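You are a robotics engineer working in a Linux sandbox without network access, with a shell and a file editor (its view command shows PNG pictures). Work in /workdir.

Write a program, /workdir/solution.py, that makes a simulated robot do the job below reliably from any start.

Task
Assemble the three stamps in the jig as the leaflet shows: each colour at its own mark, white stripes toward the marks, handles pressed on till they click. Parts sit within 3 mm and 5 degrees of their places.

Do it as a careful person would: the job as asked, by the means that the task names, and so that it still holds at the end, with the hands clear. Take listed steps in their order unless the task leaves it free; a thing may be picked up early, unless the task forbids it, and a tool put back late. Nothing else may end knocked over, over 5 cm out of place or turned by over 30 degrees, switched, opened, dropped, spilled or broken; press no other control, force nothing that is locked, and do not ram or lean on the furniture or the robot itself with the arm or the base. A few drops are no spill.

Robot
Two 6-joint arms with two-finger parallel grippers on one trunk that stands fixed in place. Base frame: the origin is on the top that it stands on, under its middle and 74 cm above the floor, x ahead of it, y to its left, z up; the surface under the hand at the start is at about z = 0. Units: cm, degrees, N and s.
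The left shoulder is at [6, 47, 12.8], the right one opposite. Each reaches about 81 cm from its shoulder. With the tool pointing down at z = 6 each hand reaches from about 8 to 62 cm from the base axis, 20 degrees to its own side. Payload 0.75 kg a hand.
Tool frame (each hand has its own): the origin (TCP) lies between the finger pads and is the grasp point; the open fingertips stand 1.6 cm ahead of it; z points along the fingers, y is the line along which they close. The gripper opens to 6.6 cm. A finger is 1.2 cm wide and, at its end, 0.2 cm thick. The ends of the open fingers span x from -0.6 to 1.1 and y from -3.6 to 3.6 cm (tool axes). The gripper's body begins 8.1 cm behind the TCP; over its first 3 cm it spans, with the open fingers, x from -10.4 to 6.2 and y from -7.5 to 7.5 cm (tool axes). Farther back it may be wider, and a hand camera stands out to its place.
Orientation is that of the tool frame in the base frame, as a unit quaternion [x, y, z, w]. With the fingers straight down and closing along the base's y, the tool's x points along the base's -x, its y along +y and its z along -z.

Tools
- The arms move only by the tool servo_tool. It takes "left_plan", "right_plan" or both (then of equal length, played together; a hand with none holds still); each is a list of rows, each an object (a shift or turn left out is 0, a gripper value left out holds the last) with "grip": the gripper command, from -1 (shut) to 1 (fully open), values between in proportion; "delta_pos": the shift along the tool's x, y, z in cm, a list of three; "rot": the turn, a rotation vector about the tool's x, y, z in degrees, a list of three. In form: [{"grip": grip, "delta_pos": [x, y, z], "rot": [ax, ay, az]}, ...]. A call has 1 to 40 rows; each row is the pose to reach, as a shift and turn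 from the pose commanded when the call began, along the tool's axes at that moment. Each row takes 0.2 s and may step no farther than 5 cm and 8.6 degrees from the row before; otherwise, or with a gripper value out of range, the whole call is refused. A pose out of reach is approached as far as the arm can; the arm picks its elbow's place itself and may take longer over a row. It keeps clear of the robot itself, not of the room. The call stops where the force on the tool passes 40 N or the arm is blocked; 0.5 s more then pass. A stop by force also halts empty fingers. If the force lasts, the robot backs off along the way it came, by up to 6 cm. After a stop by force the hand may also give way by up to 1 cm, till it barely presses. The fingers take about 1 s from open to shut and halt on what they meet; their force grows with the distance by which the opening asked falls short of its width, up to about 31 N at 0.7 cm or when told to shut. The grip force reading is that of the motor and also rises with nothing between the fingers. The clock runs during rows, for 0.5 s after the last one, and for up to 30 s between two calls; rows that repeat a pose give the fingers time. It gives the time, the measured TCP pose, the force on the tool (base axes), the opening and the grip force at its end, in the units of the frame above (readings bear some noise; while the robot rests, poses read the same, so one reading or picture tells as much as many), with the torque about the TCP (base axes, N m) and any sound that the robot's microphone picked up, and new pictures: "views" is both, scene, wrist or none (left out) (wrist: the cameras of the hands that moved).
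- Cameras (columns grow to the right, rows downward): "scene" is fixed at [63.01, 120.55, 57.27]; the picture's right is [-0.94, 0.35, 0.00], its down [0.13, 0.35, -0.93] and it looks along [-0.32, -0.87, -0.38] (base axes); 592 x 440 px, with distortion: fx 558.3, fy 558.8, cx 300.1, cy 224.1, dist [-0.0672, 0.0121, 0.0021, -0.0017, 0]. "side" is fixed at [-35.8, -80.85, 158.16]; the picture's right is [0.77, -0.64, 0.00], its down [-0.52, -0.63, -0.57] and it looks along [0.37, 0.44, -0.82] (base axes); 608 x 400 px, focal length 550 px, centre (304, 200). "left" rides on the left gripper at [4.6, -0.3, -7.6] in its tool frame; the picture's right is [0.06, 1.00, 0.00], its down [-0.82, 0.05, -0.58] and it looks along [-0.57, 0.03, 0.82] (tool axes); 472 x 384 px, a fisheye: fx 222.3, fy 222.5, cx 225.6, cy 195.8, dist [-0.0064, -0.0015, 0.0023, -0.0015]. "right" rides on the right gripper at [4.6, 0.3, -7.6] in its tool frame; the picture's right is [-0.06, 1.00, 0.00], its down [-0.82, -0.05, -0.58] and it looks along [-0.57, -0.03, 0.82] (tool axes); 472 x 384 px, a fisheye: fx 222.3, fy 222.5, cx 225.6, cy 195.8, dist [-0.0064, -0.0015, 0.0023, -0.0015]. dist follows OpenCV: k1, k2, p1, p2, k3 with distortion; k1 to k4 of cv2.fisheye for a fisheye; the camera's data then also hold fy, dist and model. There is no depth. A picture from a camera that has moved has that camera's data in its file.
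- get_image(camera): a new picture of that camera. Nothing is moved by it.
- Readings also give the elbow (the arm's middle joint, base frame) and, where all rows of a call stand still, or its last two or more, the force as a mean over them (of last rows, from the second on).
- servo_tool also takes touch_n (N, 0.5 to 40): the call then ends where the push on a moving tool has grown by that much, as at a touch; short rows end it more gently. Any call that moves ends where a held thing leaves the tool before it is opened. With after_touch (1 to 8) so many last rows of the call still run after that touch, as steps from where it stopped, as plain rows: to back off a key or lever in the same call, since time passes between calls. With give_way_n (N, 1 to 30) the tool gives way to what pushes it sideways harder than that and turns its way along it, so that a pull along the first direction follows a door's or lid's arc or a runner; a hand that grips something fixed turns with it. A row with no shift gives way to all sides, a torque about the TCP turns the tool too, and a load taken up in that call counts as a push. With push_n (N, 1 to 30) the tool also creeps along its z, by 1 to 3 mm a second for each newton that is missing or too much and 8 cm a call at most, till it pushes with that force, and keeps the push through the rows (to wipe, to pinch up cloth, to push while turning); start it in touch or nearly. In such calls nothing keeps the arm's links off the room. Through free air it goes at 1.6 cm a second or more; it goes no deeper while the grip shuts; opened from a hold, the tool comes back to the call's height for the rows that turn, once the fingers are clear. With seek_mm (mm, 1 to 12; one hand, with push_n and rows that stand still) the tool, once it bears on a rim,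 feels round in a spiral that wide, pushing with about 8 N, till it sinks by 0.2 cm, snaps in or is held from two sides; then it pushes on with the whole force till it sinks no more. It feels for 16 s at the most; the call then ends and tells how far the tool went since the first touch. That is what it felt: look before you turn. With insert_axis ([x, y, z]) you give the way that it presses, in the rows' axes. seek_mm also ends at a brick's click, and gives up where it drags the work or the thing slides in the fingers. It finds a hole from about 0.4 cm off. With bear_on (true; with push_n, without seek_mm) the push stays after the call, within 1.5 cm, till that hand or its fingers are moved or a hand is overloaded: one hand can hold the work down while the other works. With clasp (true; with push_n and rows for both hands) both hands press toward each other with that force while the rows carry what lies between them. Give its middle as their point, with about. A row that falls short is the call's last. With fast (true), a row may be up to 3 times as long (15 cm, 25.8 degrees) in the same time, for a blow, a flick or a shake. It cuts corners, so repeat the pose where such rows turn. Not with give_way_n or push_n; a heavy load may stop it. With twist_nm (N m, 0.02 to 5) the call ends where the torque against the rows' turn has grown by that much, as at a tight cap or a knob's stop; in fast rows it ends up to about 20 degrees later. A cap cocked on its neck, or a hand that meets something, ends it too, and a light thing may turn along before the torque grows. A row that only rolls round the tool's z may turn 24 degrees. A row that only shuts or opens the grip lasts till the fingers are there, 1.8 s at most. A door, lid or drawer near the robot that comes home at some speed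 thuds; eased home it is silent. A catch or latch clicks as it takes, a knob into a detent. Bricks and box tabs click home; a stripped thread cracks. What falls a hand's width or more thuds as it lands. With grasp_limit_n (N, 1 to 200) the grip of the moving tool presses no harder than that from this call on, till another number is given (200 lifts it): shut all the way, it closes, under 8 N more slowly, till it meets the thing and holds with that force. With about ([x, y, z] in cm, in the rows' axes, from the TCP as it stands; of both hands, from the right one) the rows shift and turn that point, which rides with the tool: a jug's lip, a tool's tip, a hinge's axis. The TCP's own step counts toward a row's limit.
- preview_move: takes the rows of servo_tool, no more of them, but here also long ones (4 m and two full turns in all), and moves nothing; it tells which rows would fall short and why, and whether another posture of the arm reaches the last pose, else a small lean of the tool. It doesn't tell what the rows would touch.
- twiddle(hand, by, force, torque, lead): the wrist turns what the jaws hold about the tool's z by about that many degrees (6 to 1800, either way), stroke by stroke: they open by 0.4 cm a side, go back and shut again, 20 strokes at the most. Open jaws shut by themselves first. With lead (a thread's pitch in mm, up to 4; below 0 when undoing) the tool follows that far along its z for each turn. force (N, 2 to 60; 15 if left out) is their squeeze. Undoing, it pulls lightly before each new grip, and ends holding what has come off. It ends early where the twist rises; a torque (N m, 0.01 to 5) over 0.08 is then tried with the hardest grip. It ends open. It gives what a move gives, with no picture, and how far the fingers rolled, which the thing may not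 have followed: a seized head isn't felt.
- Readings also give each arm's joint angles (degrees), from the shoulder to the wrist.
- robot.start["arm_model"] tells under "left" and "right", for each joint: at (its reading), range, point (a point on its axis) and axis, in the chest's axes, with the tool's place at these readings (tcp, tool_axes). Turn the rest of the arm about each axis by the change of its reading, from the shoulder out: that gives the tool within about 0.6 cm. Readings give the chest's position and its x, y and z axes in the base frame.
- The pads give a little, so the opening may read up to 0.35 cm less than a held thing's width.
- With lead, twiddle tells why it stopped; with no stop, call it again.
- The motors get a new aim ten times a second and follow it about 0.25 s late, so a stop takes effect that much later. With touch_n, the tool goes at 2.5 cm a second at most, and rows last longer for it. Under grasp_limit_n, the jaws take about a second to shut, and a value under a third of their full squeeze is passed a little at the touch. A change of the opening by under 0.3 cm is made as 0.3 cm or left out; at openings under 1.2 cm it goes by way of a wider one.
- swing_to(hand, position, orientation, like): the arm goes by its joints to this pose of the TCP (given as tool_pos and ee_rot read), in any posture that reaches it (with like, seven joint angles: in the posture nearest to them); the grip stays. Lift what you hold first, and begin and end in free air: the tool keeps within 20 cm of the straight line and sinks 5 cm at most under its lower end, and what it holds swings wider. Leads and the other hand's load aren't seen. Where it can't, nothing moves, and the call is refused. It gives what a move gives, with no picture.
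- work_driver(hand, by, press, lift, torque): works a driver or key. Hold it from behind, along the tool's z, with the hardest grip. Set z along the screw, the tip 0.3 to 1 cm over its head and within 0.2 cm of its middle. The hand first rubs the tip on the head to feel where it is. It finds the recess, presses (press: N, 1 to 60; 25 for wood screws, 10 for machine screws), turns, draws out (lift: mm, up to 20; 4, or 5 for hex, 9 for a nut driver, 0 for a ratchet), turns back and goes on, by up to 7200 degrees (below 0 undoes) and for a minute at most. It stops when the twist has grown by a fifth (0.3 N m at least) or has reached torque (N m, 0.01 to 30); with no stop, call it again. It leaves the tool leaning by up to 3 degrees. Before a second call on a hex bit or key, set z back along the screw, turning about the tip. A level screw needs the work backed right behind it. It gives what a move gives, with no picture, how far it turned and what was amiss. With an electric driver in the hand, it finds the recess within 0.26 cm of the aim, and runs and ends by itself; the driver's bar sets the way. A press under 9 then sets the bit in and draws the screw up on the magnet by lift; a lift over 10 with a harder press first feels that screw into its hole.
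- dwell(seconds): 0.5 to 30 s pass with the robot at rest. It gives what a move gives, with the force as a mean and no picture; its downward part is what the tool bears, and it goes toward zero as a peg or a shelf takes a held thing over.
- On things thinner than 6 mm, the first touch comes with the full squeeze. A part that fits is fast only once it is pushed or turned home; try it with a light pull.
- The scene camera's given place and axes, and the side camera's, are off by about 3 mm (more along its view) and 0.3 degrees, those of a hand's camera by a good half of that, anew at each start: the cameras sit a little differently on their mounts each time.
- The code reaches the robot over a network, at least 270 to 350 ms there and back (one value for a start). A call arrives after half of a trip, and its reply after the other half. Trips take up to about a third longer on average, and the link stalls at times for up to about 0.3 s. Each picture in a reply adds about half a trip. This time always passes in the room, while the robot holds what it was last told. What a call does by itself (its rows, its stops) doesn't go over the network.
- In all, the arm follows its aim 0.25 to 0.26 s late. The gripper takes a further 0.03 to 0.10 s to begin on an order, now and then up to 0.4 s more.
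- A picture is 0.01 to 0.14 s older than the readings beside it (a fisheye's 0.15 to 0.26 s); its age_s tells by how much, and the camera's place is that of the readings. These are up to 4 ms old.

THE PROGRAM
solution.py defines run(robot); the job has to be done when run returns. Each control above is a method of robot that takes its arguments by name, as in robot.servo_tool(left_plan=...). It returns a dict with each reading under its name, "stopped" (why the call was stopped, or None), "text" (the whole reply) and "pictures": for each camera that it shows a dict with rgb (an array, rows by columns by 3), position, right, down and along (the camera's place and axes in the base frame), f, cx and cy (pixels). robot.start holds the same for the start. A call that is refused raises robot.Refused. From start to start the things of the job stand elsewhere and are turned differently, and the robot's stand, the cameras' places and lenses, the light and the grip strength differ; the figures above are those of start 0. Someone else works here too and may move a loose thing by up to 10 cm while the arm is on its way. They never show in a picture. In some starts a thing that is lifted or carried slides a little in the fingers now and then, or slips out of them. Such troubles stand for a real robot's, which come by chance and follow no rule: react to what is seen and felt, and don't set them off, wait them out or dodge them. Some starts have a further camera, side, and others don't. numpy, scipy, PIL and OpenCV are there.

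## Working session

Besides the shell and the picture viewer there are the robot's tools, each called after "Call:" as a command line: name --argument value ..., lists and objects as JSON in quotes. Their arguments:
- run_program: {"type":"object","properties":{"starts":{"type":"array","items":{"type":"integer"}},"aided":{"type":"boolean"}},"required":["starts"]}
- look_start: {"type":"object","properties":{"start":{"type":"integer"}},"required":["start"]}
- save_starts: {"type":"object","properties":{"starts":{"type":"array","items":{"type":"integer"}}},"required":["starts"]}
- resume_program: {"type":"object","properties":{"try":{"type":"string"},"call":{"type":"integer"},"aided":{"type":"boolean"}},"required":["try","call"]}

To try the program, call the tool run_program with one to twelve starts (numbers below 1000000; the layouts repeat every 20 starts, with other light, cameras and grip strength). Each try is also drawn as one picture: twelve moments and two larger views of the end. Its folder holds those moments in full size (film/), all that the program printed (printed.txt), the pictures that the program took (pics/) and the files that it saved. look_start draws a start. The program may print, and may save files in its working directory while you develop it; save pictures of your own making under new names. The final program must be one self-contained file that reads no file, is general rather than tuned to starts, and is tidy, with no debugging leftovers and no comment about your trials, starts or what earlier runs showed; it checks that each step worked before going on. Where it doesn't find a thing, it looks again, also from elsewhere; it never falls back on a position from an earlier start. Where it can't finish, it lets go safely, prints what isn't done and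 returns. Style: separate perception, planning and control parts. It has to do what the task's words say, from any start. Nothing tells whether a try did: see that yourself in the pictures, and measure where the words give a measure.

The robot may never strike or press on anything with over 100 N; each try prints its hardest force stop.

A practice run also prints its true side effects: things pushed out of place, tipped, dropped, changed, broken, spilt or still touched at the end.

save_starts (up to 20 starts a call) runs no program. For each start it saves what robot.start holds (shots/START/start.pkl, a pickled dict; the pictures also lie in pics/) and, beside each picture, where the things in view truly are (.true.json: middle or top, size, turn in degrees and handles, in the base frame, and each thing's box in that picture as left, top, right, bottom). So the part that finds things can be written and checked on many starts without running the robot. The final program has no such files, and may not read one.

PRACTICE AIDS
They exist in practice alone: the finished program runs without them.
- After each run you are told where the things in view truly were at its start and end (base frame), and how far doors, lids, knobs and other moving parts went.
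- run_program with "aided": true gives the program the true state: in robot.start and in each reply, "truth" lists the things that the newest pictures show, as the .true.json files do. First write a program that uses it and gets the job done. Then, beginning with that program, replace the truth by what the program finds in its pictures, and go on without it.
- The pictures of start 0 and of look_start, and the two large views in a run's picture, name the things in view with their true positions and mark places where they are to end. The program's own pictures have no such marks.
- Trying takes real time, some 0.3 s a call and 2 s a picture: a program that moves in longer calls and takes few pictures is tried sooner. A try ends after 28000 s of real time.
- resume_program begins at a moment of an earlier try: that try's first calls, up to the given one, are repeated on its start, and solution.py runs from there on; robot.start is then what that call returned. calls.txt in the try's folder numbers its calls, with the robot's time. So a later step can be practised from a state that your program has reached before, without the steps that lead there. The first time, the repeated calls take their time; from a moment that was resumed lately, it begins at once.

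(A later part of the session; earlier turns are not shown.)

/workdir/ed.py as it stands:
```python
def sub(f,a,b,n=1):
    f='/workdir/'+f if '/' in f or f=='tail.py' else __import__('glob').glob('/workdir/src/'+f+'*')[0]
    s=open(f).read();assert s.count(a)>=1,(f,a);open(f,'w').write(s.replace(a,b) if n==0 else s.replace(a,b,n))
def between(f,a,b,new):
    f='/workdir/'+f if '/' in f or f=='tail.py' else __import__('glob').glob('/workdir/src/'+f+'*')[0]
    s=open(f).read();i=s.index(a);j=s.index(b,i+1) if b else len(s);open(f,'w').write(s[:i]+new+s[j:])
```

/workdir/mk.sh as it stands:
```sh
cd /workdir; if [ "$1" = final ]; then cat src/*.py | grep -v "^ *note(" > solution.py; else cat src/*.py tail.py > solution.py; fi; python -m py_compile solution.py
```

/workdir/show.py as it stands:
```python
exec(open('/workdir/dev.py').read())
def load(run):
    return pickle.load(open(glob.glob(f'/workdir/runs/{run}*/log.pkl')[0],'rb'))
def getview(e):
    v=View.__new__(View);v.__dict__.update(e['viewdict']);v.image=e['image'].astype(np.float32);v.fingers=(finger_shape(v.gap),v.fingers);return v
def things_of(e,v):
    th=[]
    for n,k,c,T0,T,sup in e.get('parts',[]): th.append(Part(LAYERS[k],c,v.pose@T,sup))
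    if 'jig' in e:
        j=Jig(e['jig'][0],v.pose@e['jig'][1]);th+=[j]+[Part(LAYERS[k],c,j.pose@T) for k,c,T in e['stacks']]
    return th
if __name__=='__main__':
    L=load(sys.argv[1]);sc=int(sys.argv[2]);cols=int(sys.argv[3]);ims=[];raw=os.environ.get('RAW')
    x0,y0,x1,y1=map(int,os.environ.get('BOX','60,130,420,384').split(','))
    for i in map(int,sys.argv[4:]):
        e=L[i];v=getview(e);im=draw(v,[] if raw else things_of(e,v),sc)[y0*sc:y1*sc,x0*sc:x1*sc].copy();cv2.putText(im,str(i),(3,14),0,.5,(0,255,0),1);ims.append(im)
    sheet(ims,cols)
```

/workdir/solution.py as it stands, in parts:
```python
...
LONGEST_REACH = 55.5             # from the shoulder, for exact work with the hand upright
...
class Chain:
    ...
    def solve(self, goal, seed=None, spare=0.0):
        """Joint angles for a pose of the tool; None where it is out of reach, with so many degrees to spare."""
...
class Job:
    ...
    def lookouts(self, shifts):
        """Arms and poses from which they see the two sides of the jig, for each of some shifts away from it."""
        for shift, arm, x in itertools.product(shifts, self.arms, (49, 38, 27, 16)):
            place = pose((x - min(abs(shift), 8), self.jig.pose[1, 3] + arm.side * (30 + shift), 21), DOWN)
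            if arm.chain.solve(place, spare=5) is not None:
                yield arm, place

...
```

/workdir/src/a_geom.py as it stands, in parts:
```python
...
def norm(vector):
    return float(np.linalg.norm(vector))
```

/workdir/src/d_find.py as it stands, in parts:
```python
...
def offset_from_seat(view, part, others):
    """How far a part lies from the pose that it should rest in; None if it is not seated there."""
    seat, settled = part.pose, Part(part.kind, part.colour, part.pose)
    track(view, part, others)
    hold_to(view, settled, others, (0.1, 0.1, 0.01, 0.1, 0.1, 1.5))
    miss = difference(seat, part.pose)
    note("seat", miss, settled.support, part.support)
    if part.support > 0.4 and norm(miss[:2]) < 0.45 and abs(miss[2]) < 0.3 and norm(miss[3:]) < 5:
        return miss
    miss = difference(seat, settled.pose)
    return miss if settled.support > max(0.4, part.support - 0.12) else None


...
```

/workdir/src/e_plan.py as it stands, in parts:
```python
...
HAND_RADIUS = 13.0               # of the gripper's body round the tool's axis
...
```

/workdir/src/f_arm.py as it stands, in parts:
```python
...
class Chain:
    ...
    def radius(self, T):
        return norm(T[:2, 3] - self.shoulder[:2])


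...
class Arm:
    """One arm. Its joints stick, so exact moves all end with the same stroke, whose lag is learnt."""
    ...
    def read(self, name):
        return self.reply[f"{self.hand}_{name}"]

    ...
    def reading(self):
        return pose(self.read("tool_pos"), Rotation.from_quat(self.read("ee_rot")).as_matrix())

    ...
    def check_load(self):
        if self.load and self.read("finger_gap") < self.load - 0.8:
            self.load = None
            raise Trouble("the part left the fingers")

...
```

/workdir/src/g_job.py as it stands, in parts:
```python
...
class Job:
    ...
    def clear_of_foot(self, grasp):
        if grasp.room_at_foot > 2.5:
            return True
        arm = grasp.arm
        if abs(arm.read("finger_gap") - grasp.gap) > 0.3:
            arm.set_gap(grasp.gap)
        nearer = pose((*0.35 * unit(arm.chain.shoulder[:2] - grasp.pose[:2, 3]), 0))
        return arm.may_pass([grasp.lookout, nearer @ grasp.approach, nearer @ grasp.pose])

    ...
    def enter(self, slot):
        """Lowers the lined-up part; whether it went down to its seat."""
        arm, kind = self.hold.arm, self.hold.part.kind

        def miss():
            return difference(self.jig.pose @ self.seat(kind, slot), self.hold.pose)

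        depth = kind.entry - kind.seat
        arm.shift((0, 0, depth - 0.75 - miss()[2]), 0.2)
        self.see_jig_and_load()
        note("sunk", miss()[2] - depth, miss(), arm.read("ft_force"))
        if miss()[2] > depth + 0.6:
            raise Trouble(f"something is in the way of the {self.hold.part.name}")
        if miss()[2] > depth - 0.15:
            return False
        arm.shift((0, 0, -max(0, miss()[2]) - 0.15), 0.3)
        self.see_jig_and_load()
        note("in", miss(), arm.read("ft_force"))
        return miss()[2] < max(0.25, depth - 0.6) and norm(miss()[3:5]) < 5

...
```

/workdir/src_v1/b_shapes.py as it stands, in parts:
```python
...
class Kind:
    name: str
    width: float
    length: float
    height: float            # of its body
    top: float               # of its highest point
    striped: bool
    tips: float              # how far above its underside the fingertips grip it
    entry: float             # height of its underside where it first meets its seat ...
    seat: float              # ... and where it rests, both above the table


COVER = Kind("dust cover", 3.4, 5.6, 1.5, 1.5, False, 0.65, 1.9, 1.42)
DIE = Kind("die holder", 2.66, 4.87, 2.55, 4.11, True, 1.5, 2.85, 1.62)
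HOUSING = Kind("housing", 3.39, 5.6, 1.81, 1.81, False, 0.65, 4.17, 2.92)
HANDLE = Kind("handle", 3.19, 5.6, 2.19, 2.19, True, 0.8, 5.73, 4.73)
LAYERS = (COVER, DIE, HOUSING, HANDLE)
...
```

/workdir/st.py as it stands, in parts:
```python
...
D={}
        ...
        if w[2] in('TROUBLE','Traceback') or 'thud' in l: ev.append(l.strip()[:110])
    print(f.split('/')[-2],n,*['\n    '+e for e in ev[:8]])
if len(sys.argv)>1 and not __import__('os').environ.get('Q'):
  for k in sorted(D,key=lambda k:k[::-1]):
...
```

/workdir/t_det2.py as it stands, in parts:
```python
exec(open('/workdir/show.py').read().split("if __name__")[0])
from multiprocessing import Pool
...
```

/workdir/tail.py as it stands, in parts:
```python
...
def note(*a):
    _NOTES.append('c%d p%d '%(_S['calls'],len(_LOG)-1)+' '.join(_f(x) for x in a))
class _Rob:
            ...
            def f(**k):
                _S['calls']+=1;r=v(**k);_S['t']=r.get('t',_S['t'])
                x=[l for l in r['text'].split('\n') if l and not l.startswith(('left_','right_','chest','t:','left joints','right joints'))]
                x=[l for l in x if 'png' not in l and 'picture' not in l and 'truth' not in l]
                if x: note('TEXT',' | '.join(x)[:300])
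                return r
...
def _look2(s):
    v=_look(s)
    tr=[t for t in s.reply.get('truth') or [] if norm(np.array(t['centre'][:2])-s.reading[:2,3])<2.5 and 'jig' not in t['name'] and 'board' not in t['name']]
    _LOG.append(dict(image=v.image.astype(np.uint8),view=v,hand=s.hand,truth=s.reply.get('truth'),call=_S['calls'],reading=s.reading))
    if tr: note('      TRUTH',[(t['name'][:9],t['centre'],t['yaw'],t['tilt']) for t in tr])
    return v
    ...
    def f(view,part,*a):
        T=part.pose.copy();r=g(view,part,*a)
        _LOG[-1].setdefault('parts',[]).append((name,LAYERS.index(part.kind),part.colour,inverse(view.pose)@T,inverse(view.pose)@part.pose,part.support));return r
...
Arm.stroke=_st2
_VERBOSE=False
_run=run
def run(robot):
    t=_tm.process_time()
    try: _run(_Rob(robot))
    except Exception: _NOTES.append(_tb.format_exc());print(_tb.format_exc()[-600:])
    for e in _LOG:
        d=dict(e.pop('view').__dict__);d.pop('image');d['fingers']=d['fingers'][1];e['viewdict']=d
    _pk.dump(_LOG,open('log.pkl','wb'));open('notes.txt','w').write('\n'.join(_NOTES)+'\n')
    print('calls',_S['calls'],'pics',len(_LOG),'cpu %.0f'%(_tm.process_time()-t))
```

View /workdir/v/a.png

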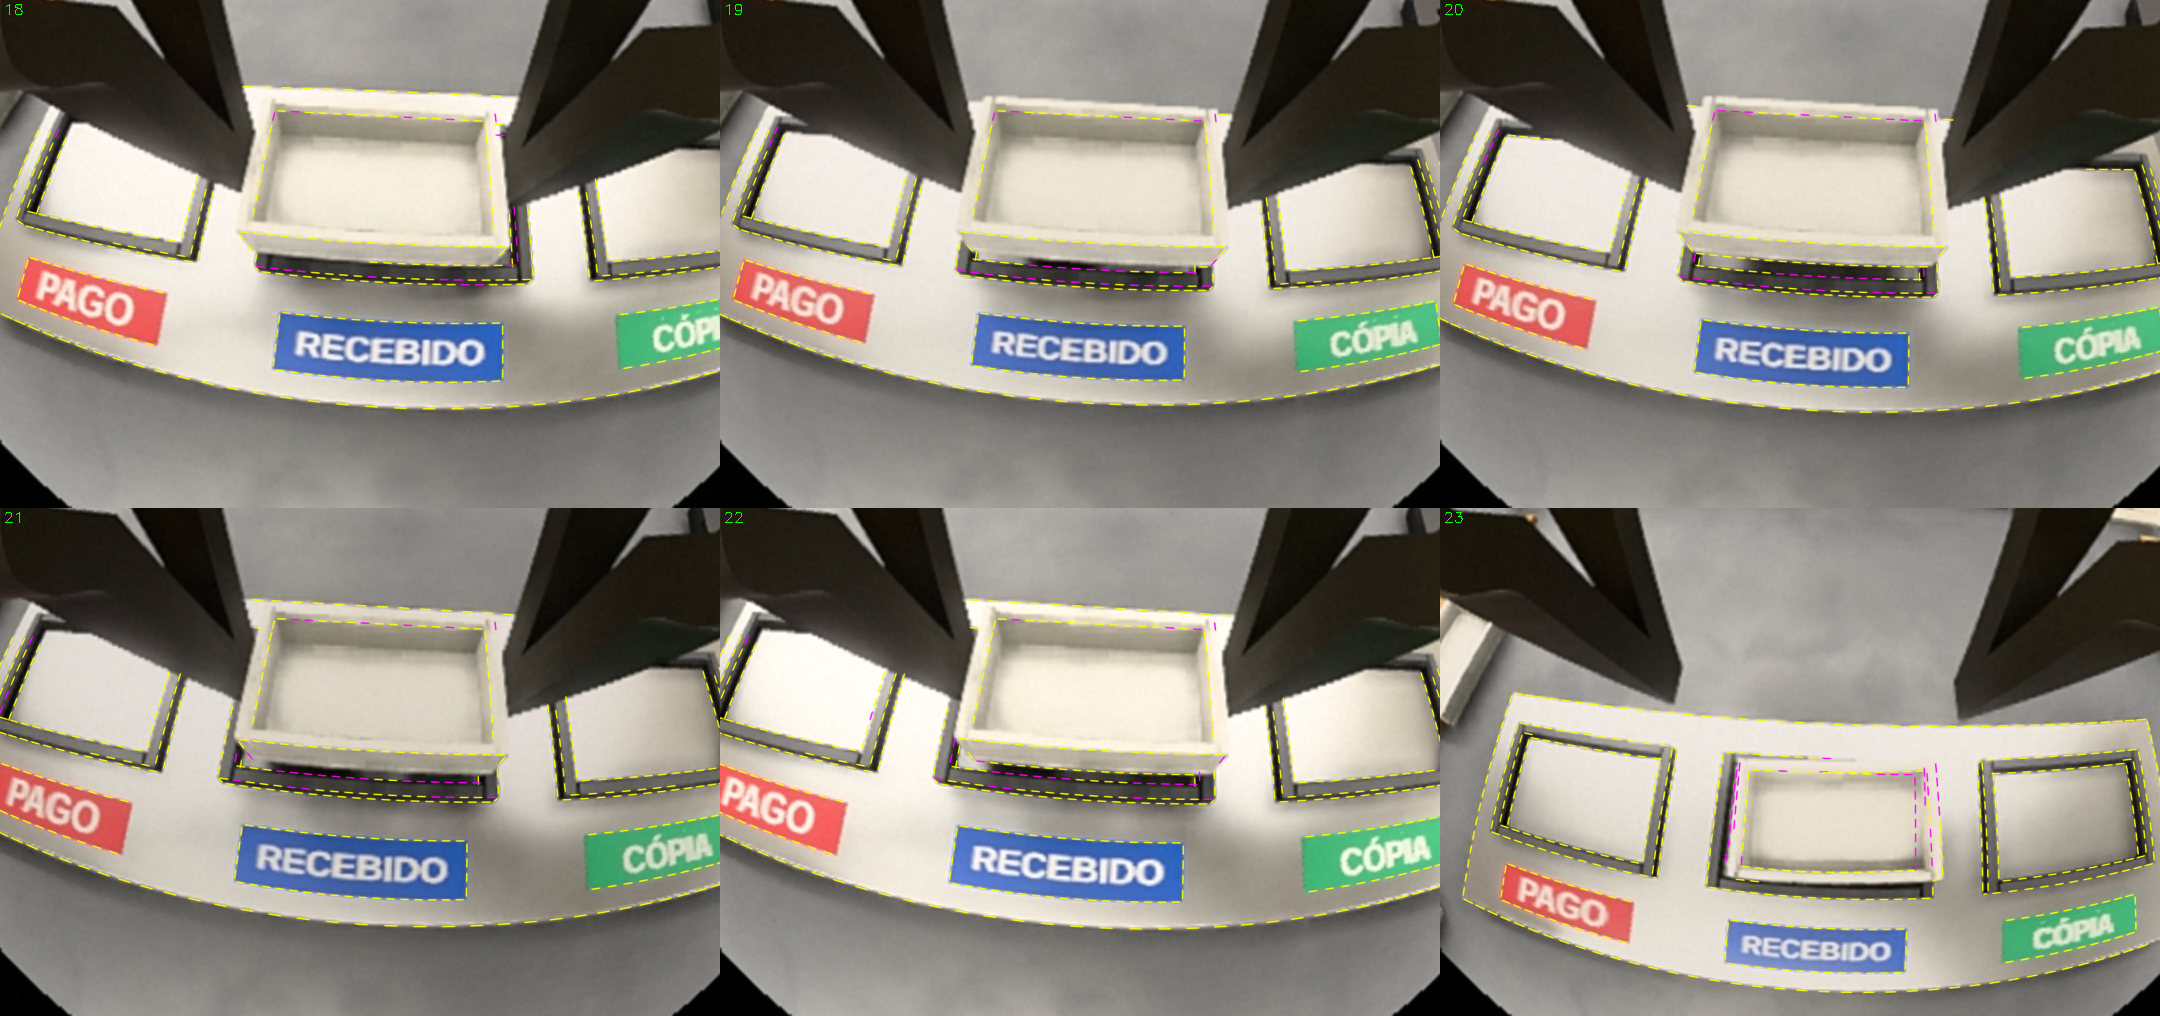

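```bash
cd /workdir; cat > t1.py <<'E'
exec(open('/workdir/st.py').read().split("if len(sys.argv)>1 and")[0].replace("print(f.split","(f.split").replace("*['\\n    '+e for e in ev[:8]]",""))
for k in sorted(D,key=lambda k:k[::-1]):
    if k[1] in('in','seat'):
        a=np.array([r[:6] for r in D[k]]);print(k,len(a),'xy top',np.sort(np.hypot(a[:,0],a[:,1]))[-6:],'z top',np.sort(a[:,2])[-4:],'tilt',np.sort(np.hypot(a[:,3],a[:,4]))[-3:])
    if k[1]=='sunk':
        a=np.array(D[k]);ok=a[:,0]<-.15;print(k,len(a),'failed',(~ok).sum(),'xy ok top',np.sort(np.hypot(a[ok,1],a[ok,2]))[-5:],'failed',a[~ok].tolist())
E
python t1.py 015 016 020 021
```

```text
('cover', 'in') 97 xy top [0.14 0.15 0.15 0.15 0.43 0.45] z top [0.16 0.24 0.28 0.5 ] tilt [2.35 2.56 3.29]
('die', 'in') 92 xy top [0.13 0.13 0.14 0.14 0.18 0.19] z top [0.22 0.26 0.28 0.47] tilt [1.3  1.68 1.97]
('handle', 'in') 85 xy top [0.13 0.14 0.14 0.14 0.15 0.15] z top [0.21 0.25 0.31 0.33] tilt [1.   1.03 1.08]
('housing', 'in') 87 xy top [0.15 0.15 0.15 0.15 0.16 0.16] z top [0.1  0.19 0.21 0.3 ] tilt [1.03 1.03 1.38]
('cover', 'seat') 95 xy top [0.08 0.09 0.09 0.09 0.09 0.4 ] z top [0.09 0.1  0.12 0.13] tilt [2.48 2.7  3.04]
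('die', 'seat') 92 xy top [0.15 0.15 0.16 0.16 0.18 0.52] z top [0.03 0.03 0.03 0.33] tilt [1.85 1.94 4.4 ]
('handle', 'seat') 114 xy top [0.25 0.25 0.25 0.25 0.25 0.27] z top [0.09 0.09 0.09 0.1 ] tilt [1.84 2.   2.19]
('housing', 'seat') 87 xy top [0.15 0.15 0.15 0.15 0.16 0.18] z top [-0.02 -0.01 -0.    0.03] tilt [1.24 1.35 1.48]
('cover', 'sunk') 139 failed 43 xy ok top [0.12 0.13 0.13 0.14 0.31] failed [[0.96, 0.27, -0.32], [0.92, 0.36, -0.29], [0.95, 0.18, -0.41], [1.0, 0.18, -0.35], [1.0, 0.25, -0.36], [0.97, 0.32, -0.29], [0.99, 0.43, -0.14], [0.99, 0.07, -0.49], [1.0, 0.14, -0.48], [1.0, 0.3, -0.41], [0.98, 0.29, -0.39], [0.7, 0.57, -0.32], [0.95, 0.36, -0.27], [0.93, 0.15, -0.22], [1.0, 0.19, -0.26], [1.0, 0.37, -0.47], [0.97, 0.21, -0.27], [0.96, 0.4, -0.38], [0.98, 0.42, -0.19], [0.9, 0.21, -0.22], [0.88, 0.23, -0.19], [0.94, 0.08, -0.52], [0.92, 0.3, -0.29], [0.83, 0.21, -0.23], [0.9, 0.32, -0.36], [1.0, 0.25, -0.36], [0.97, 0.21, -0.28], [0.6, 0.65, -0.24], [0.93, 0.4, -0.46], [0.71, 0.12, -0.48], [0.93, 0.41, -0.45], [0.79, 0.34, -0.3], [0.7, 0.52, -0.25], [0.91, 0.29, -0.42], [0.95, 0.22, -0.36], [0.92, 0.36, -0.32], [0.72, 0.05, -0.2], [0.82, 0.07, -0.2], [0.07, 0.01, -0.23], [0.01, -0.14, 0.17], [-0.12, -0.09, -0.07], [-0.15, 0.14, -0.3], [0.05, 0.08, -0.23]]
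('die', 'sunk') 100 failed 8 xy ok top [0.13 0.13 0.14 0.15 0.19] failed [[-0.04, -0.11, -0.13], [-0.12, -0.05, 0.17], [-0.14, 0.03, 0.1], [-0.13, 0.03, -0.23], [-0.07, 0.08, -0.37], [-0.11, -0.05, 0.21], [-0.07, -0.04, 0.08], [-0.12, -0.1, 0.12]]
('handle', 'sunk') 98 failed 13 xy ok top [0.13 0.14 0.15 0.15 0.16] failed [[-0.05, 0.06, 0.13], [-0.05, 0.09, 0.15], [-0.1, 0.13, 0.17], [-0.05, 0.12, 0.25], [-0.04, 0.03, 0.15], [0.05, 0.06, 0.42], [0.05, 0.08, 0.45], [-0.09, 0.13, 0.13], [-0.04, 0.03, 0.1], [-0.08, 0.21, -0.13], [-0.0, 0.04, 0.12], [-0.03, 0.06, -0.22], [-0.11, 0.02, 0.14]]
('housing', 'sunk') 89 failed 2 xy ok top [0.13 0.13 0.14 0.16 0.17] failed [[0.12, 0.11, 0.25], [0.09, 0.0, 0.34]]
```

```bash
cd /workdir; cat > e1.py <<'E'
from ed import *
sub('b',"""    seat: float              # ... and where it rests, both above the table
""","""    seat: float              # ... and where it rests, both above the table
    play: float              # how far beside the middle of its seat it can rest
""")
sub('b',"0.65, 1.9, 1.42)","0.65, 1.9, 1.42, 0.22)")
sub('b',"1.5, 2.85, 1.62)","1.5, 2.85, 1.62, 0.33)")
sub('b',"0.65, 4.17, 2.92)","0.65, 4.17, 2.92, 0.33)")
sub('b',"0.8, 5.73, 4.73)","0.8, 5.73, 4.73, 0.42)")
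sub('d',"norm(miss[:2]) < 0.45 and","norm(miss[:2]) < part.kind.play and")
sub('g',"        if miss()[2] > depth - 0.15:\n","        if miss()[2] > depth - 0.15 or norm(miss()[:2]) > 0.25:\n")
sub('g',"return miss()[2] < max(0.25, depth - 0.6) and norm(miss()[3:5]) < 5","return miss()[2] < max(0.25, depth - 0.6) and norm(miss()[:2]) < 0.25 and norm(miss()[3:5]) < 5")
sub('g',"""        if grasp.room_at_foot > 2.5:
            return True
        arm = grasp.arm
""","""        arm = grasp.arm
        if arm.chain.radius(grasp.pose) > 2 * HAND_RADIUS + 2:
            return True
""")
sub('tail.py',"_VERBOSE=False\n","""_VERBOSE=False
_DROP=0.0
_send=Arm.send
_travel=Arm.travel
def _travel2(s,*a):
    _S['travel']=True
    try: _travel(s,*a)
    finally: _S['travel']=False
def _send2(s,poses,*a,**k):
    rng=_S.setdefault('rng',np.random.default_rng(int(abs(s.robot.start['right_tool_pos'][0])*1000+abs(s.robot.start['pictures']['left']['position'][1])*1e5)))
    if _S.get('travel') and s.load and rng.random()<_DROP and _S.get('drops',0)<3:
        _S['drops']=_S.get('drops',0)+1
        n=int(rng.integers(1,len(poses)+1));_send(s,poses[:n]);w=s.load;s.load=None
        _send(s,[s.command]*3,w+1.0);_send(s,[s.command]*6,0.0);s.load=w;s.adrift=True
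        note('INJECTED DROP',s.reading[:3,3]);s.check_load()
    _send(s,poses,*a,**k)
Arm.travel=_travel2;Arm.send=_send2
""")
sub('tail.py',"_DROP=0.0","_DROP=0.2")
sub('tail.py',"<2.5 and 'jig'","<(12 if _DROP else 2.5) and (not _DROP or t['tilt']>25) and 'leaflet' not in t['name'] and 'jig'")
sub('tail.py',"    try: _run(_Rob(robot))","    globals()['print']=lambda *a:_S.setdefault('out',[]).append(a[0])\n    try: _run(_Rob(robot))")
sub('tail.py',"    for e in _LOG:\n","    del globals()['print'];print(*_S.get('out',[])[-3:],len(_S.get('out',[]))-3,'troubles')\n    for e in _LOG:\n")
E
python e1.py; sh mk.sh
```

```text
(no output)
```

Call:
run_program --starts '[162,163,175,176,178]' --aided true

```text
start 162: the program ran to its end; ended at 1354 s after 579 calls; force stops 0; side effects: none; picture: runs/022_start162/film.png
truly, at the start (base frame, cm): dust cover middle [24.3, 25.7, 1.4], turned -91.0 degrees; red die holder middle [35.4, 34.1, 2.7], turned -144.0 degrees; stamp housing middle [20.5, -23.8, 1.5], turned 46.0 degrees; dust cover middle [30.6, 25.7, 1.4], turned 139.0 degrees; blue die holder middle [47.0, 38.3, 2.7], turned 164.0 degrees; stamp housing middle [45.8, -16.8, 1.5], turned 59.0 degrees; dust cover middle [41.5, 20.0, 1.4], turned 6.0 degrees; green die holder middle [16.5, 23.0, 2.4], turned 13.0 degrees; stamp housing middle [31.1, -33.5, 1.5], turned -103.0 degrees; red stamp handle middle [41.2, -36.9, 1.7], turned -169.0 degrees; blue stamp handle middle [23.5, -31.6, 1.7], turned 0.0 degrees; green stamp handle middle [28.5, -20.9, 1.7], turned 75.0 degrees; stamp jig middle [34.0, 2.0, 1.0], turned -90.0 degrees; handle board middle [35.0, -28.5, 0.3], turned -90.0 degrees; stamp leaflet middle [61.1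, -9.0, 13.3], turned -90.0 degrees; cover board middle [33.9, 31.1, 0.3], turned -91.0 degrees
truly, at the end (base frame, cm): dust cover middle [34.8, 2.0, 2.2], turned 89.0 degrees; red die holder middle [34.7, 10.3, 3.8], turned -90.0 degrees; stamp housing middle [34.7, 1.9, 3.8], turned 89.0 degrees; dust cover middle [34.8, 10.3, 2.2], turned 90.0 degrees; blue die holder middle [34.7, 1.9, 3.8], turned -91.0 degrees; stamp housing middle [26.2, 3.0, 1.7], turned 103.0 degrees; dust cover middle [34.7, -6.3, 2.2], turned 90.0 degrees; green die holder middle [34.7, -6.3, 3.8], turned -90.0 degrees; stamp housing middle [34.6, -6.3, 3.8], turned 90.0 degrees; red stamp handle middle [41.2, -36.9, 1.7], turned -169.0 degrees; blue stamp handle middle [23.5, -31.6, 1.7], turned 0.0 degrees; green stamp handle middle [28.5, -20.9, 1.7], turned 75.0 degrees; printed yellow t-shirt middle [32.1, 56.3, 3.2], its own corners (two of the hem, then the upper outer ends) [[32.5, 48.4, 0.1], [31.7, 55.6, 0.1], [41.9, 61.2, 0.1], [24.4, 50.8, 0.1]], the middle of its top edge [34.3, 64.7, 0.5], 20% lying open; handle board middle [35.0, -28.5, 0.3], turned -90.0 degrees; cover board middle [33.9, 31.1, 0.3], turned -91.0 degrees; stamp jig middle [34.0, 2.0, 1.0], turned -90.0 degrees
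Trouble: the part left the fingers. Trouble: the right arm can't reach [30.   0.5 21. ].  self.look_from(*lookout)
    ~~~~~~~~~~~~~~^^^^^^^^^^
  File "solution.py", line 1370, in look_from
    self.scan(arm.look())
              ~~~~~~~~^^
  File "solution.py", line 1766, in _look2
    tr=[t for t in s.reply.get('truth') or [] if norm(np.array(t['centre'][:2])-s.reading[:2,3])<(12 if _DROP else 2.5) and (not _DROP or t['tilt']>25) and 'leaflet' not in t['name'] and 'jig' not in t['name'] and 'board' not in t['name']]
                                                                                                                                          ~^^^^^^^^
KeyError: 'tilt'
 2 troubles
calls 579 pics 169 cpu 123

start 163: the program ran to its end; ended at 1343 s after 591 calls; force stops 0; side effects: none; picture: runs/022_start163/film.png
truly, at the start (base frame, cm): dust cover middle [7.7, 18.5, 0.8], turned -40.0 degrees; red die holder middle [38.0, 21.1, 2.7], turned -158.0 degrees; stamp housing middle [26.8, -27.6, 1.5], turned 7.0 degrees; dust cover middle [35.5, 11.9, 1.4], turned -133.0 degrees; blue die holder middle [28.8, 19.3, 2.7], turned -80.0 degrees; stamp housing middle [35.8, -31.4, 1.5], turned 45.0 degrees; dust cover middle [45.9, 19.9, 1.4], turned -109.0 degrees; green die holder middle [16.0, 31.8, 2.1], turned -70.0 degrees; stamp housing middle [34.2, -40.1, 1.5], turned -129.0 degrees; red stamp handle middle [50.8, -50.7, 1.4], turned 177.0 degrees; blue stamp handle middle [21.1, -46.9, 1.7], turned 172.0 degrees; green stamp handle middle [33.4, -48.5, 1.7], turned 21.0 degrees; stamp jig middle [34.0, -8.0, 1.0], turned -90.0 degrees; handle board middle [33.6, -39.1, 0.3], turned -93.0 degrees; cover board middle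 [35.0, 22.5, 0.3], turned -90.0 degrees; stamp leaflet middle [61.0, -8.0, 13.3], turned -90.0 degrees
truly, at the end (base frame, cm): 
The green stamp is done. The blue stamp is done. The red stamp is not done, it lacks: dust cover, die holder, housing, handle. 13 troubles
calls 591 pics 163 cpu 126

start 175: the program ran to its end; ended at 1984 s after 829 calls; force stops 0; side effects: none; picture: runs/022_start175/film.png
truly, at the start (base frame, cm): dust cover middle [10.6, 17.0, 0.8], turned 52.0 degrees; red die holder middle [30.8, 29.8, 2.7], turned 85.0 degrees; stamp housing middle [19.4, -32.0, 1.4], turned 35.0 degrees; dust cover middle [40.3, 32.9, 1.4], turned -153.0 degrees; blue die holder middle [49.6, 40.9, 2.5], turned -149.0 degrees; stamp housing middle [38.6, -27.3, 1.5], turned 83.0 degrees; dust cover middle [47.9, 30.1, 1.4], turned -19.0 degrees; green die holder middle [25.1, 29.5, 2.7], turned 120.0 degrees; stamp housing middle [51.0, -41.3, 1.4], turned 165.0 degrees; red stamp handle middle [44.6, -35.6, 1.7], turned -90.0 degrees; blue stamp handle middle [25.7, -40.5, 1.7], turned -176.0 degrees; green stamp handle middle [33.3, -46.7, 1.6], turned -22.0 degrees; cover board middle [35.0, 27.5, 0.3], turned -90.0 degrees; stamp jig middle [34.0, -3.0, 1.0], turned -90.0 degrees; stamp leaflet middle [61.0, -3.0, 13.3], turned -90.0 degrees; printed yellow t-shirt middle [32.1, 51.3, 3.2], its own corners (two of the hem, then the upper outer ends) [[32.5, 43.4, 0.1], [31.7, 50.6, 0.1], [41.9, 56.2, 0.1], [24.4, 45.8, 0.1]], the middle of its top edge [34.3, 59.7, 0.5], 20% lying open
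truly, at the end (base frame, cm): 
The green stamp is not done, it lacks: handle. The blue stamp is done. The red stamp is not done, it lacks: housing, handle. 30 troubles
calls 829 pics 230 cpu 214

start 176: the program ran to its end; ended at 1548 s after 673 calls; force stops 0; side effects: none; picture: runs/022_start176/film.png
truly, at the start (base frame, cm): dust cover middle [24.0, 20.8, 1.4], turned 178.0 degrees; red die holder middle [43.5, 15.1, 2.7], turned -71.0 degrees; stamp housing middle [13.9, -25.9, 0.9], turned 67.0 degrees; dust cover middle [49.4, 33.7, 1.4], turned 122.0 degrees; blue die holder middle [41.3, 35.0, 2.7], turned -123.0 degrees; stamp housing middle [34.2, -33.0, 1.5], turned -3.0 degrees; dust cover middle [42.2, 26.0, 1.4], turned -173.0 degrees; green die holder middle [15.0, 22.0, 2.1], turned 95.0 degrees; stamp housing middle [47.6, -38.4, 1.5], turned 39.0 degrees; red stamp handle middle [36.2, -21.7, 1.7], turned -129.0 degrees; blue stamp handle middle [26.2, -34.4, 1.7], turned 90.0 degrees; green stamp handle middle [32.7, -41.7, 1.7], turned 148.0 degrees; stamp jig middle [34.0, -3.0, 1.0], turned -90.0 degrees; cover board middle [35.0, 27.5, 0.3], turned -90.0 degrees; stamp leaflet middle [61.7, -2.6, 13.3], turned -91.0 degrees; handle board middle [35.0, -33.5, 0.3], turned -90.0 degrees
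truly, at the end (base frame, cm): dust cover middle [34.7, 5.3, 2.2], turned 90.0 degrees; red die holder middle [34.7, 5.3, 3.7], turned -90.0 degrees; stamp housing middle [34.6, 5.3, 3.8], turned 90.0 degrees; dust cover middle [34.7, -3.1, 2.2], turned -90.0 degrees; blue die holder middle [34.8, -3.1, 3.7], turned -90.0 degrees; stamp housing middle [34.8, -11.3, 3.8], turned 89.0 degrees; dust cover middle [34.7, -11.3, 2.2], turned 90.0 degrees; green die holder middle [34.8, -11.3, 3.7], turned -90.0 degrees; stamp housing middle [34.7, -3.1, 3.8], turned -90.0 degrees; red stamp handle middle [34.7, 5.3, 5.8], turned -89.0 degrees; blue stamp handle middle [34.8, -3.1, 5.8], turned -90.0 degrees; green stamp handle middle [34.8, -11.3, 5.8], turned -90.0 degrees; cover board middle [35.0, 27.5, 0.3], turned -90.0 degrees; handle board middle [35.0, -33.5, 0.3], turned -90.0 degrees; printed yellow t-shirt middle [32.1, 51.3, 3.2], its own corners (two of the hem, then the upper outer ends) [[32.5, 43.4, 0.1], [31.7, 50.6, 0.1], [41.9, 56.2, 0.1], [24.4, 45.8, 0.1]], the middle of its top edge [34.3, 59.7, 0.5], 20% lying open; stamp jig middle [34.0, -3.0, 1.0], turned -90.0 degrees
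The green stamp is done. The blue stamp is done. The red stamp is done. 4 troubles
calls 673 pics 173 cpu 91

start 178: the program ran to its end; ended at 1194 s after 523 calls; force stops 0; side effects: none; picture: runs/022_start178/film.png
truly, at the start (base frame, cm): dust cover middle [20.6, 25.2, 1.4], turned -142.0 degrees; red die holder middle [29.0, 22.4, 2.7], turned -73.0 degrees; stamp housing middle [26.0, -23.4, 1.5], turned 26.0 degrees; dust cover middle [31.0, 31.5, 1.4], turned 110.0 degrees; blue die holder middle [24.0, 14.3, 2.5], turned -132.0 degrees; stamp housing middle [39.5, -21.7, 1.5], turned 151.0 degrees; dust cover middle [39.8, 21.6, 1.4], turned -90.0 degrees; green die holder middle [21.5, 37.2, 2.7], turned 84.0 degrees; stamp housing middle [37.7, -31.6, 1.5], turned 75.0 degrees; red stamp handle middle [44.3, -32.7, 1.7], turned 101.0 degrees; blue stamp handle middle [23.6, -42.8, 1.7], turned 103.0 degrees; green stamp handle middle [33.6, -42.4, 1.7], turned -45.0 degrees; stamp jig middle [34.0, -3.0, 1.0], turned -90.0 degrees; cover board middle [35.0, 27.5, 0.3], turned -90.0 degrees; printed yellow t-shirt middle [32.1, 51.3, 3.2], its own corners (two of the hem, then the upper outer ends) [[32.5, 43.4, 0.1], [31.7, 50.6, 0.1], [41.9, 56.2, 0.1], [24.4, 45.8, 0.1]], the middle of its top edge [34.3, 59.7, 0.5], 20% lying open; stamp leaflet middle [61.7, -5.8, 13.3], turned -92.0 degrees
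truly, at the end (base frame, cm): dust cover middle [34.8, 5.2, 2.2], turned -90.0 degrees; red die holder middle [34.7, 5.1, 3.8], turned -90.0 degrees; stamp housing middle [26.0, -23.4, 1.5], turned 26.0 degrees; dust cover middle [34.8, -2.9, 2.2], turned -90.0 degrees; blue die holder middle [20.8, 0.3, 2.1], turned -92.0 degrees; stamp housing middle [39.5, -21.7, 1.5], turned 151.0 degrees; dust cover middle [34.7, -11.1, 2.2], turned 90.0 degrees; green die holder middle [34.7, -11.1, 3.8], turned -90.0 degrees; stamp housing middle [37.7, -31.6, 1.5], turned 75.0 degrees; red stamp handle middle [44.3, -32.7, 1.7], turned 101.0 degrees; blue stamp handle middle [23.6, -42.8, 1.7], turned 103.0 degrees; green stamp handle middle [33.6, -42.4, 1.7], turned -45.0 degrees; printed yellow t-shirt middle [32.1, 51.3, 3.2], its own corners (two of the hem, then the upper outer ends) [[32.5, 43.4, 0.1], [31.7, 50.6, 0.1], [41.9, 56.2, 0.1], [24.4, 45.8, 0.1]], the middle of its top edge [34.3, 59.7, 0.5], 20% lying open; handle board middle [35.0, -34.4, 0.3], turned -90.0 degrees; cover board middle [35.0, 27.5, 0.3], turned -90.0 degrees; stamp jig middle [34.0, -3.0, 1.0], turned -90.0 degrees
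Trouble: the blue die holder does not go in. Trouble: the dust cover is not seated.  self.look_from(*lookout)
    ~~~~~~~~~~~~~~^^^^^^^^^^
  File "solution.py", line 1370, in look_from
    self.scan(arm.look())
              ~~~~~~~~^^
  File "solution.py", line 1766, in _look2
    tr=[t for t in s.reply.get('truth') or [] if norm(np.array(t['centre'][:2])-s.reading[:2,3])<(12 if _DROP else 2.5) and (not _DROP or t['tilt']>25) and 'leaflet' not in t['name'] and 'jig' not in t['name'] and 'board' not in t['name']]
                                                                                                                                          ~^^^^^^^^
KeyError: 'tilt'
 2 troubles
calls 523 pics 157 cpu 131
```

```bash
cd /workdir; sed -i "s/t\['tilt'\]>25/t.get('tilt',0)>25/" tail.py; cat > t2.py <<'E'
exec(open('/workdir/show.py').read().split("if __name__")[0])
import re
for run in sys.argv[1:]:
    L=load(run);N=open(glob.glob(f'/workdir/runs/{run}*/notes.txt')[0]).read().split('\n');print('==',run);kind=None;last='';n=0
    for l in N:
        w=l.split()
        if len(w)<3: continue
        if w[2]=='take': kind=' '.join(w[3:5]);tk=l
        if w[2]=='INJECTED':
            p=int(w[1][1:]);pos=np.array(re.findall(r'-?\d+\.\d+',l),float)
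            c=[t for e in L[p+1:p+3] for t in e['truth'] if 'tilt' in t and kind[:8] in t['name'].replace('stamp h','h')+' 0 1 2' or 'tilt' in t and kind.split()[0] in t['name'] and 'hous' in kind]
            c=min(c,key=lambda t:norm(np.array(t['centre'][:2])-pos[:2]),default=None)
            print(l[:50],kind,'->',c and (c['centre'],c['yaw'],c['tilt']));n=0
        elif w[2] in('TROUBLE','on') and 'left the fingers' not in l:
            s=' '.join(w[2:])[:90]
            if s[:30]!=last[:30] and n<8: print('      ',w[0],w[1],s);n+=1
            last=s
E
python t2.py 022_start162 022_start163 022_start175 022_start176 022_start178
```

```text
== 022_start162
       c67 p21 TROUBLE the dust cover is no longer under the hand [30.66 25.81 7.49]
c359 p99 INJECTED DROP [29.06 1.45 10.39] housing 1 -> ([28.4, 2.8, 1.9], -6.0, 21)
c383 p105 INJECTED DROP [32.23 3.14 10.48] housing 1 -> ([26.2, 3.0, 1.7], 103.0, 90)
       c388 p106 on jig None
       c527 p150 TROUBLE the right arm can't reach [30. 0.5 21. ] [30.06 -29.96 20.44]
== 022_start163
c159 p41 INJECTED DROP [37.89 -0.29 8.51] dust cover -> None
       c225 p65 TROUBLE the left arm can't reach [ 8. -6.5 21. ] [29.98 30.01 20.48]
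       c298 p93 TROUBLE no dust cover was found within reach [7.91 -56.35 20.84]
       c543 p151 TROUBLE the blue handle is no longer under the hand [21.42 -46.40 6.86]
== 022_start175
c153 p39 INJECTED DROP [21.44 -0.26 4.70] dust cover -> ([21.7, -0.2, 0.8], -97.0, 0)
c340 p87 INJECTED DROP [37.89 -19.62 10.46] housing 0 -> None
       c345 p88 on jig None
       c408 p110 TROUBLE the housing is not where it was [40.26 -13.19 9.81]
       c414 p111 on jig None
       c421 p114 TROUBLE the housing is not where it was [40.08 -12.94 9.80]
       c427 p115 on jig None
       c432 p117 TROUBLE the housing is not where it was [40.75 -13.23 10.78]
       c438 p118 on jig None
       c443 p120 TROUBLE the housing is not where it was [40.79 -13.17 10.79]
c630 p170 INJECTED DROP [33.77 -40.84 11.81] green handle -> None
       c784 p229 TROUBLE no handle was found within reach [8.08 -51.24 20.99]
== 022_start176
c72 p21 INJECTED DROP [24.77 4.82 9.81] dust cover -> ([24.7, 4.2, 0.8], 84.0, 0)
c93 p25 INJECTED DROP [26.06 3.10 8.22] dust cover -> ([26.0, 2.8, 0.8], 82.0, 0)
       c112 p30 TROUBLE the fingers met something beside the dust cover [25.97 3.07 2.41]
c161 p43 INJECTED DROP [25.99 6.59 9.89] dust cover -> ([26.0, 6.5, 0.8], 90.0, 0)
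== 022_start178
c70 p21 INJECTED DROP [25.05 14.14 9.73] dust cover -> ([31.2, 12.7, 1.1], 90.0, 173)
       c185 p50 TROUBLE the dust cover is not seated [37.75 -3.30 7.61]
       c190 p51 on jig None
       c196 p53 on jig [dust cover [0.80 0.08 1.47] 1.57 0.59]
       c367 p104 TROUBLE the blue die holder does not go in [34.87 -3.29 6.87]
       c385 p106 TROUBLE the dust cover is not seated [37.85 -3.03 8.11]
       c390 p107 on jig None
```

```bash
cd /workdir; cat > e1.py <<'E'
from ed import *
sub('tail.py',"_DROP=0.2","_DROP=0.0")
sub('g',"            if arm.chain.solve(place, spare=5) is not None:\n","            if 10 < arm.chain.radius(place) < LONGEST_REACH - 4:\n")
E
python e1.py; sh mk.sh final; grep -n "note\|_DROP" solution.py; wc solution.py; python - <<'E'
import numpy as np
for jy in (-8,-3,2,7):
    print(jy,[round(float(np.hypot(x-6,jy+s*30-47*s))) for s in (1,-1) for x in (49,38,27,16)])
E
```

```text
 1724  9568 80412 solution.py
-8 [50, 41, 33, 27, 44, 33, 23, 13]
-3 [47, 38, 29, 22, 45, 35, 25, 17]
2 [46, 35, 26, 18, 47, 37, 28, 21]
7 [44, 34, 23, 14, 49, 40, 32, 26]
```

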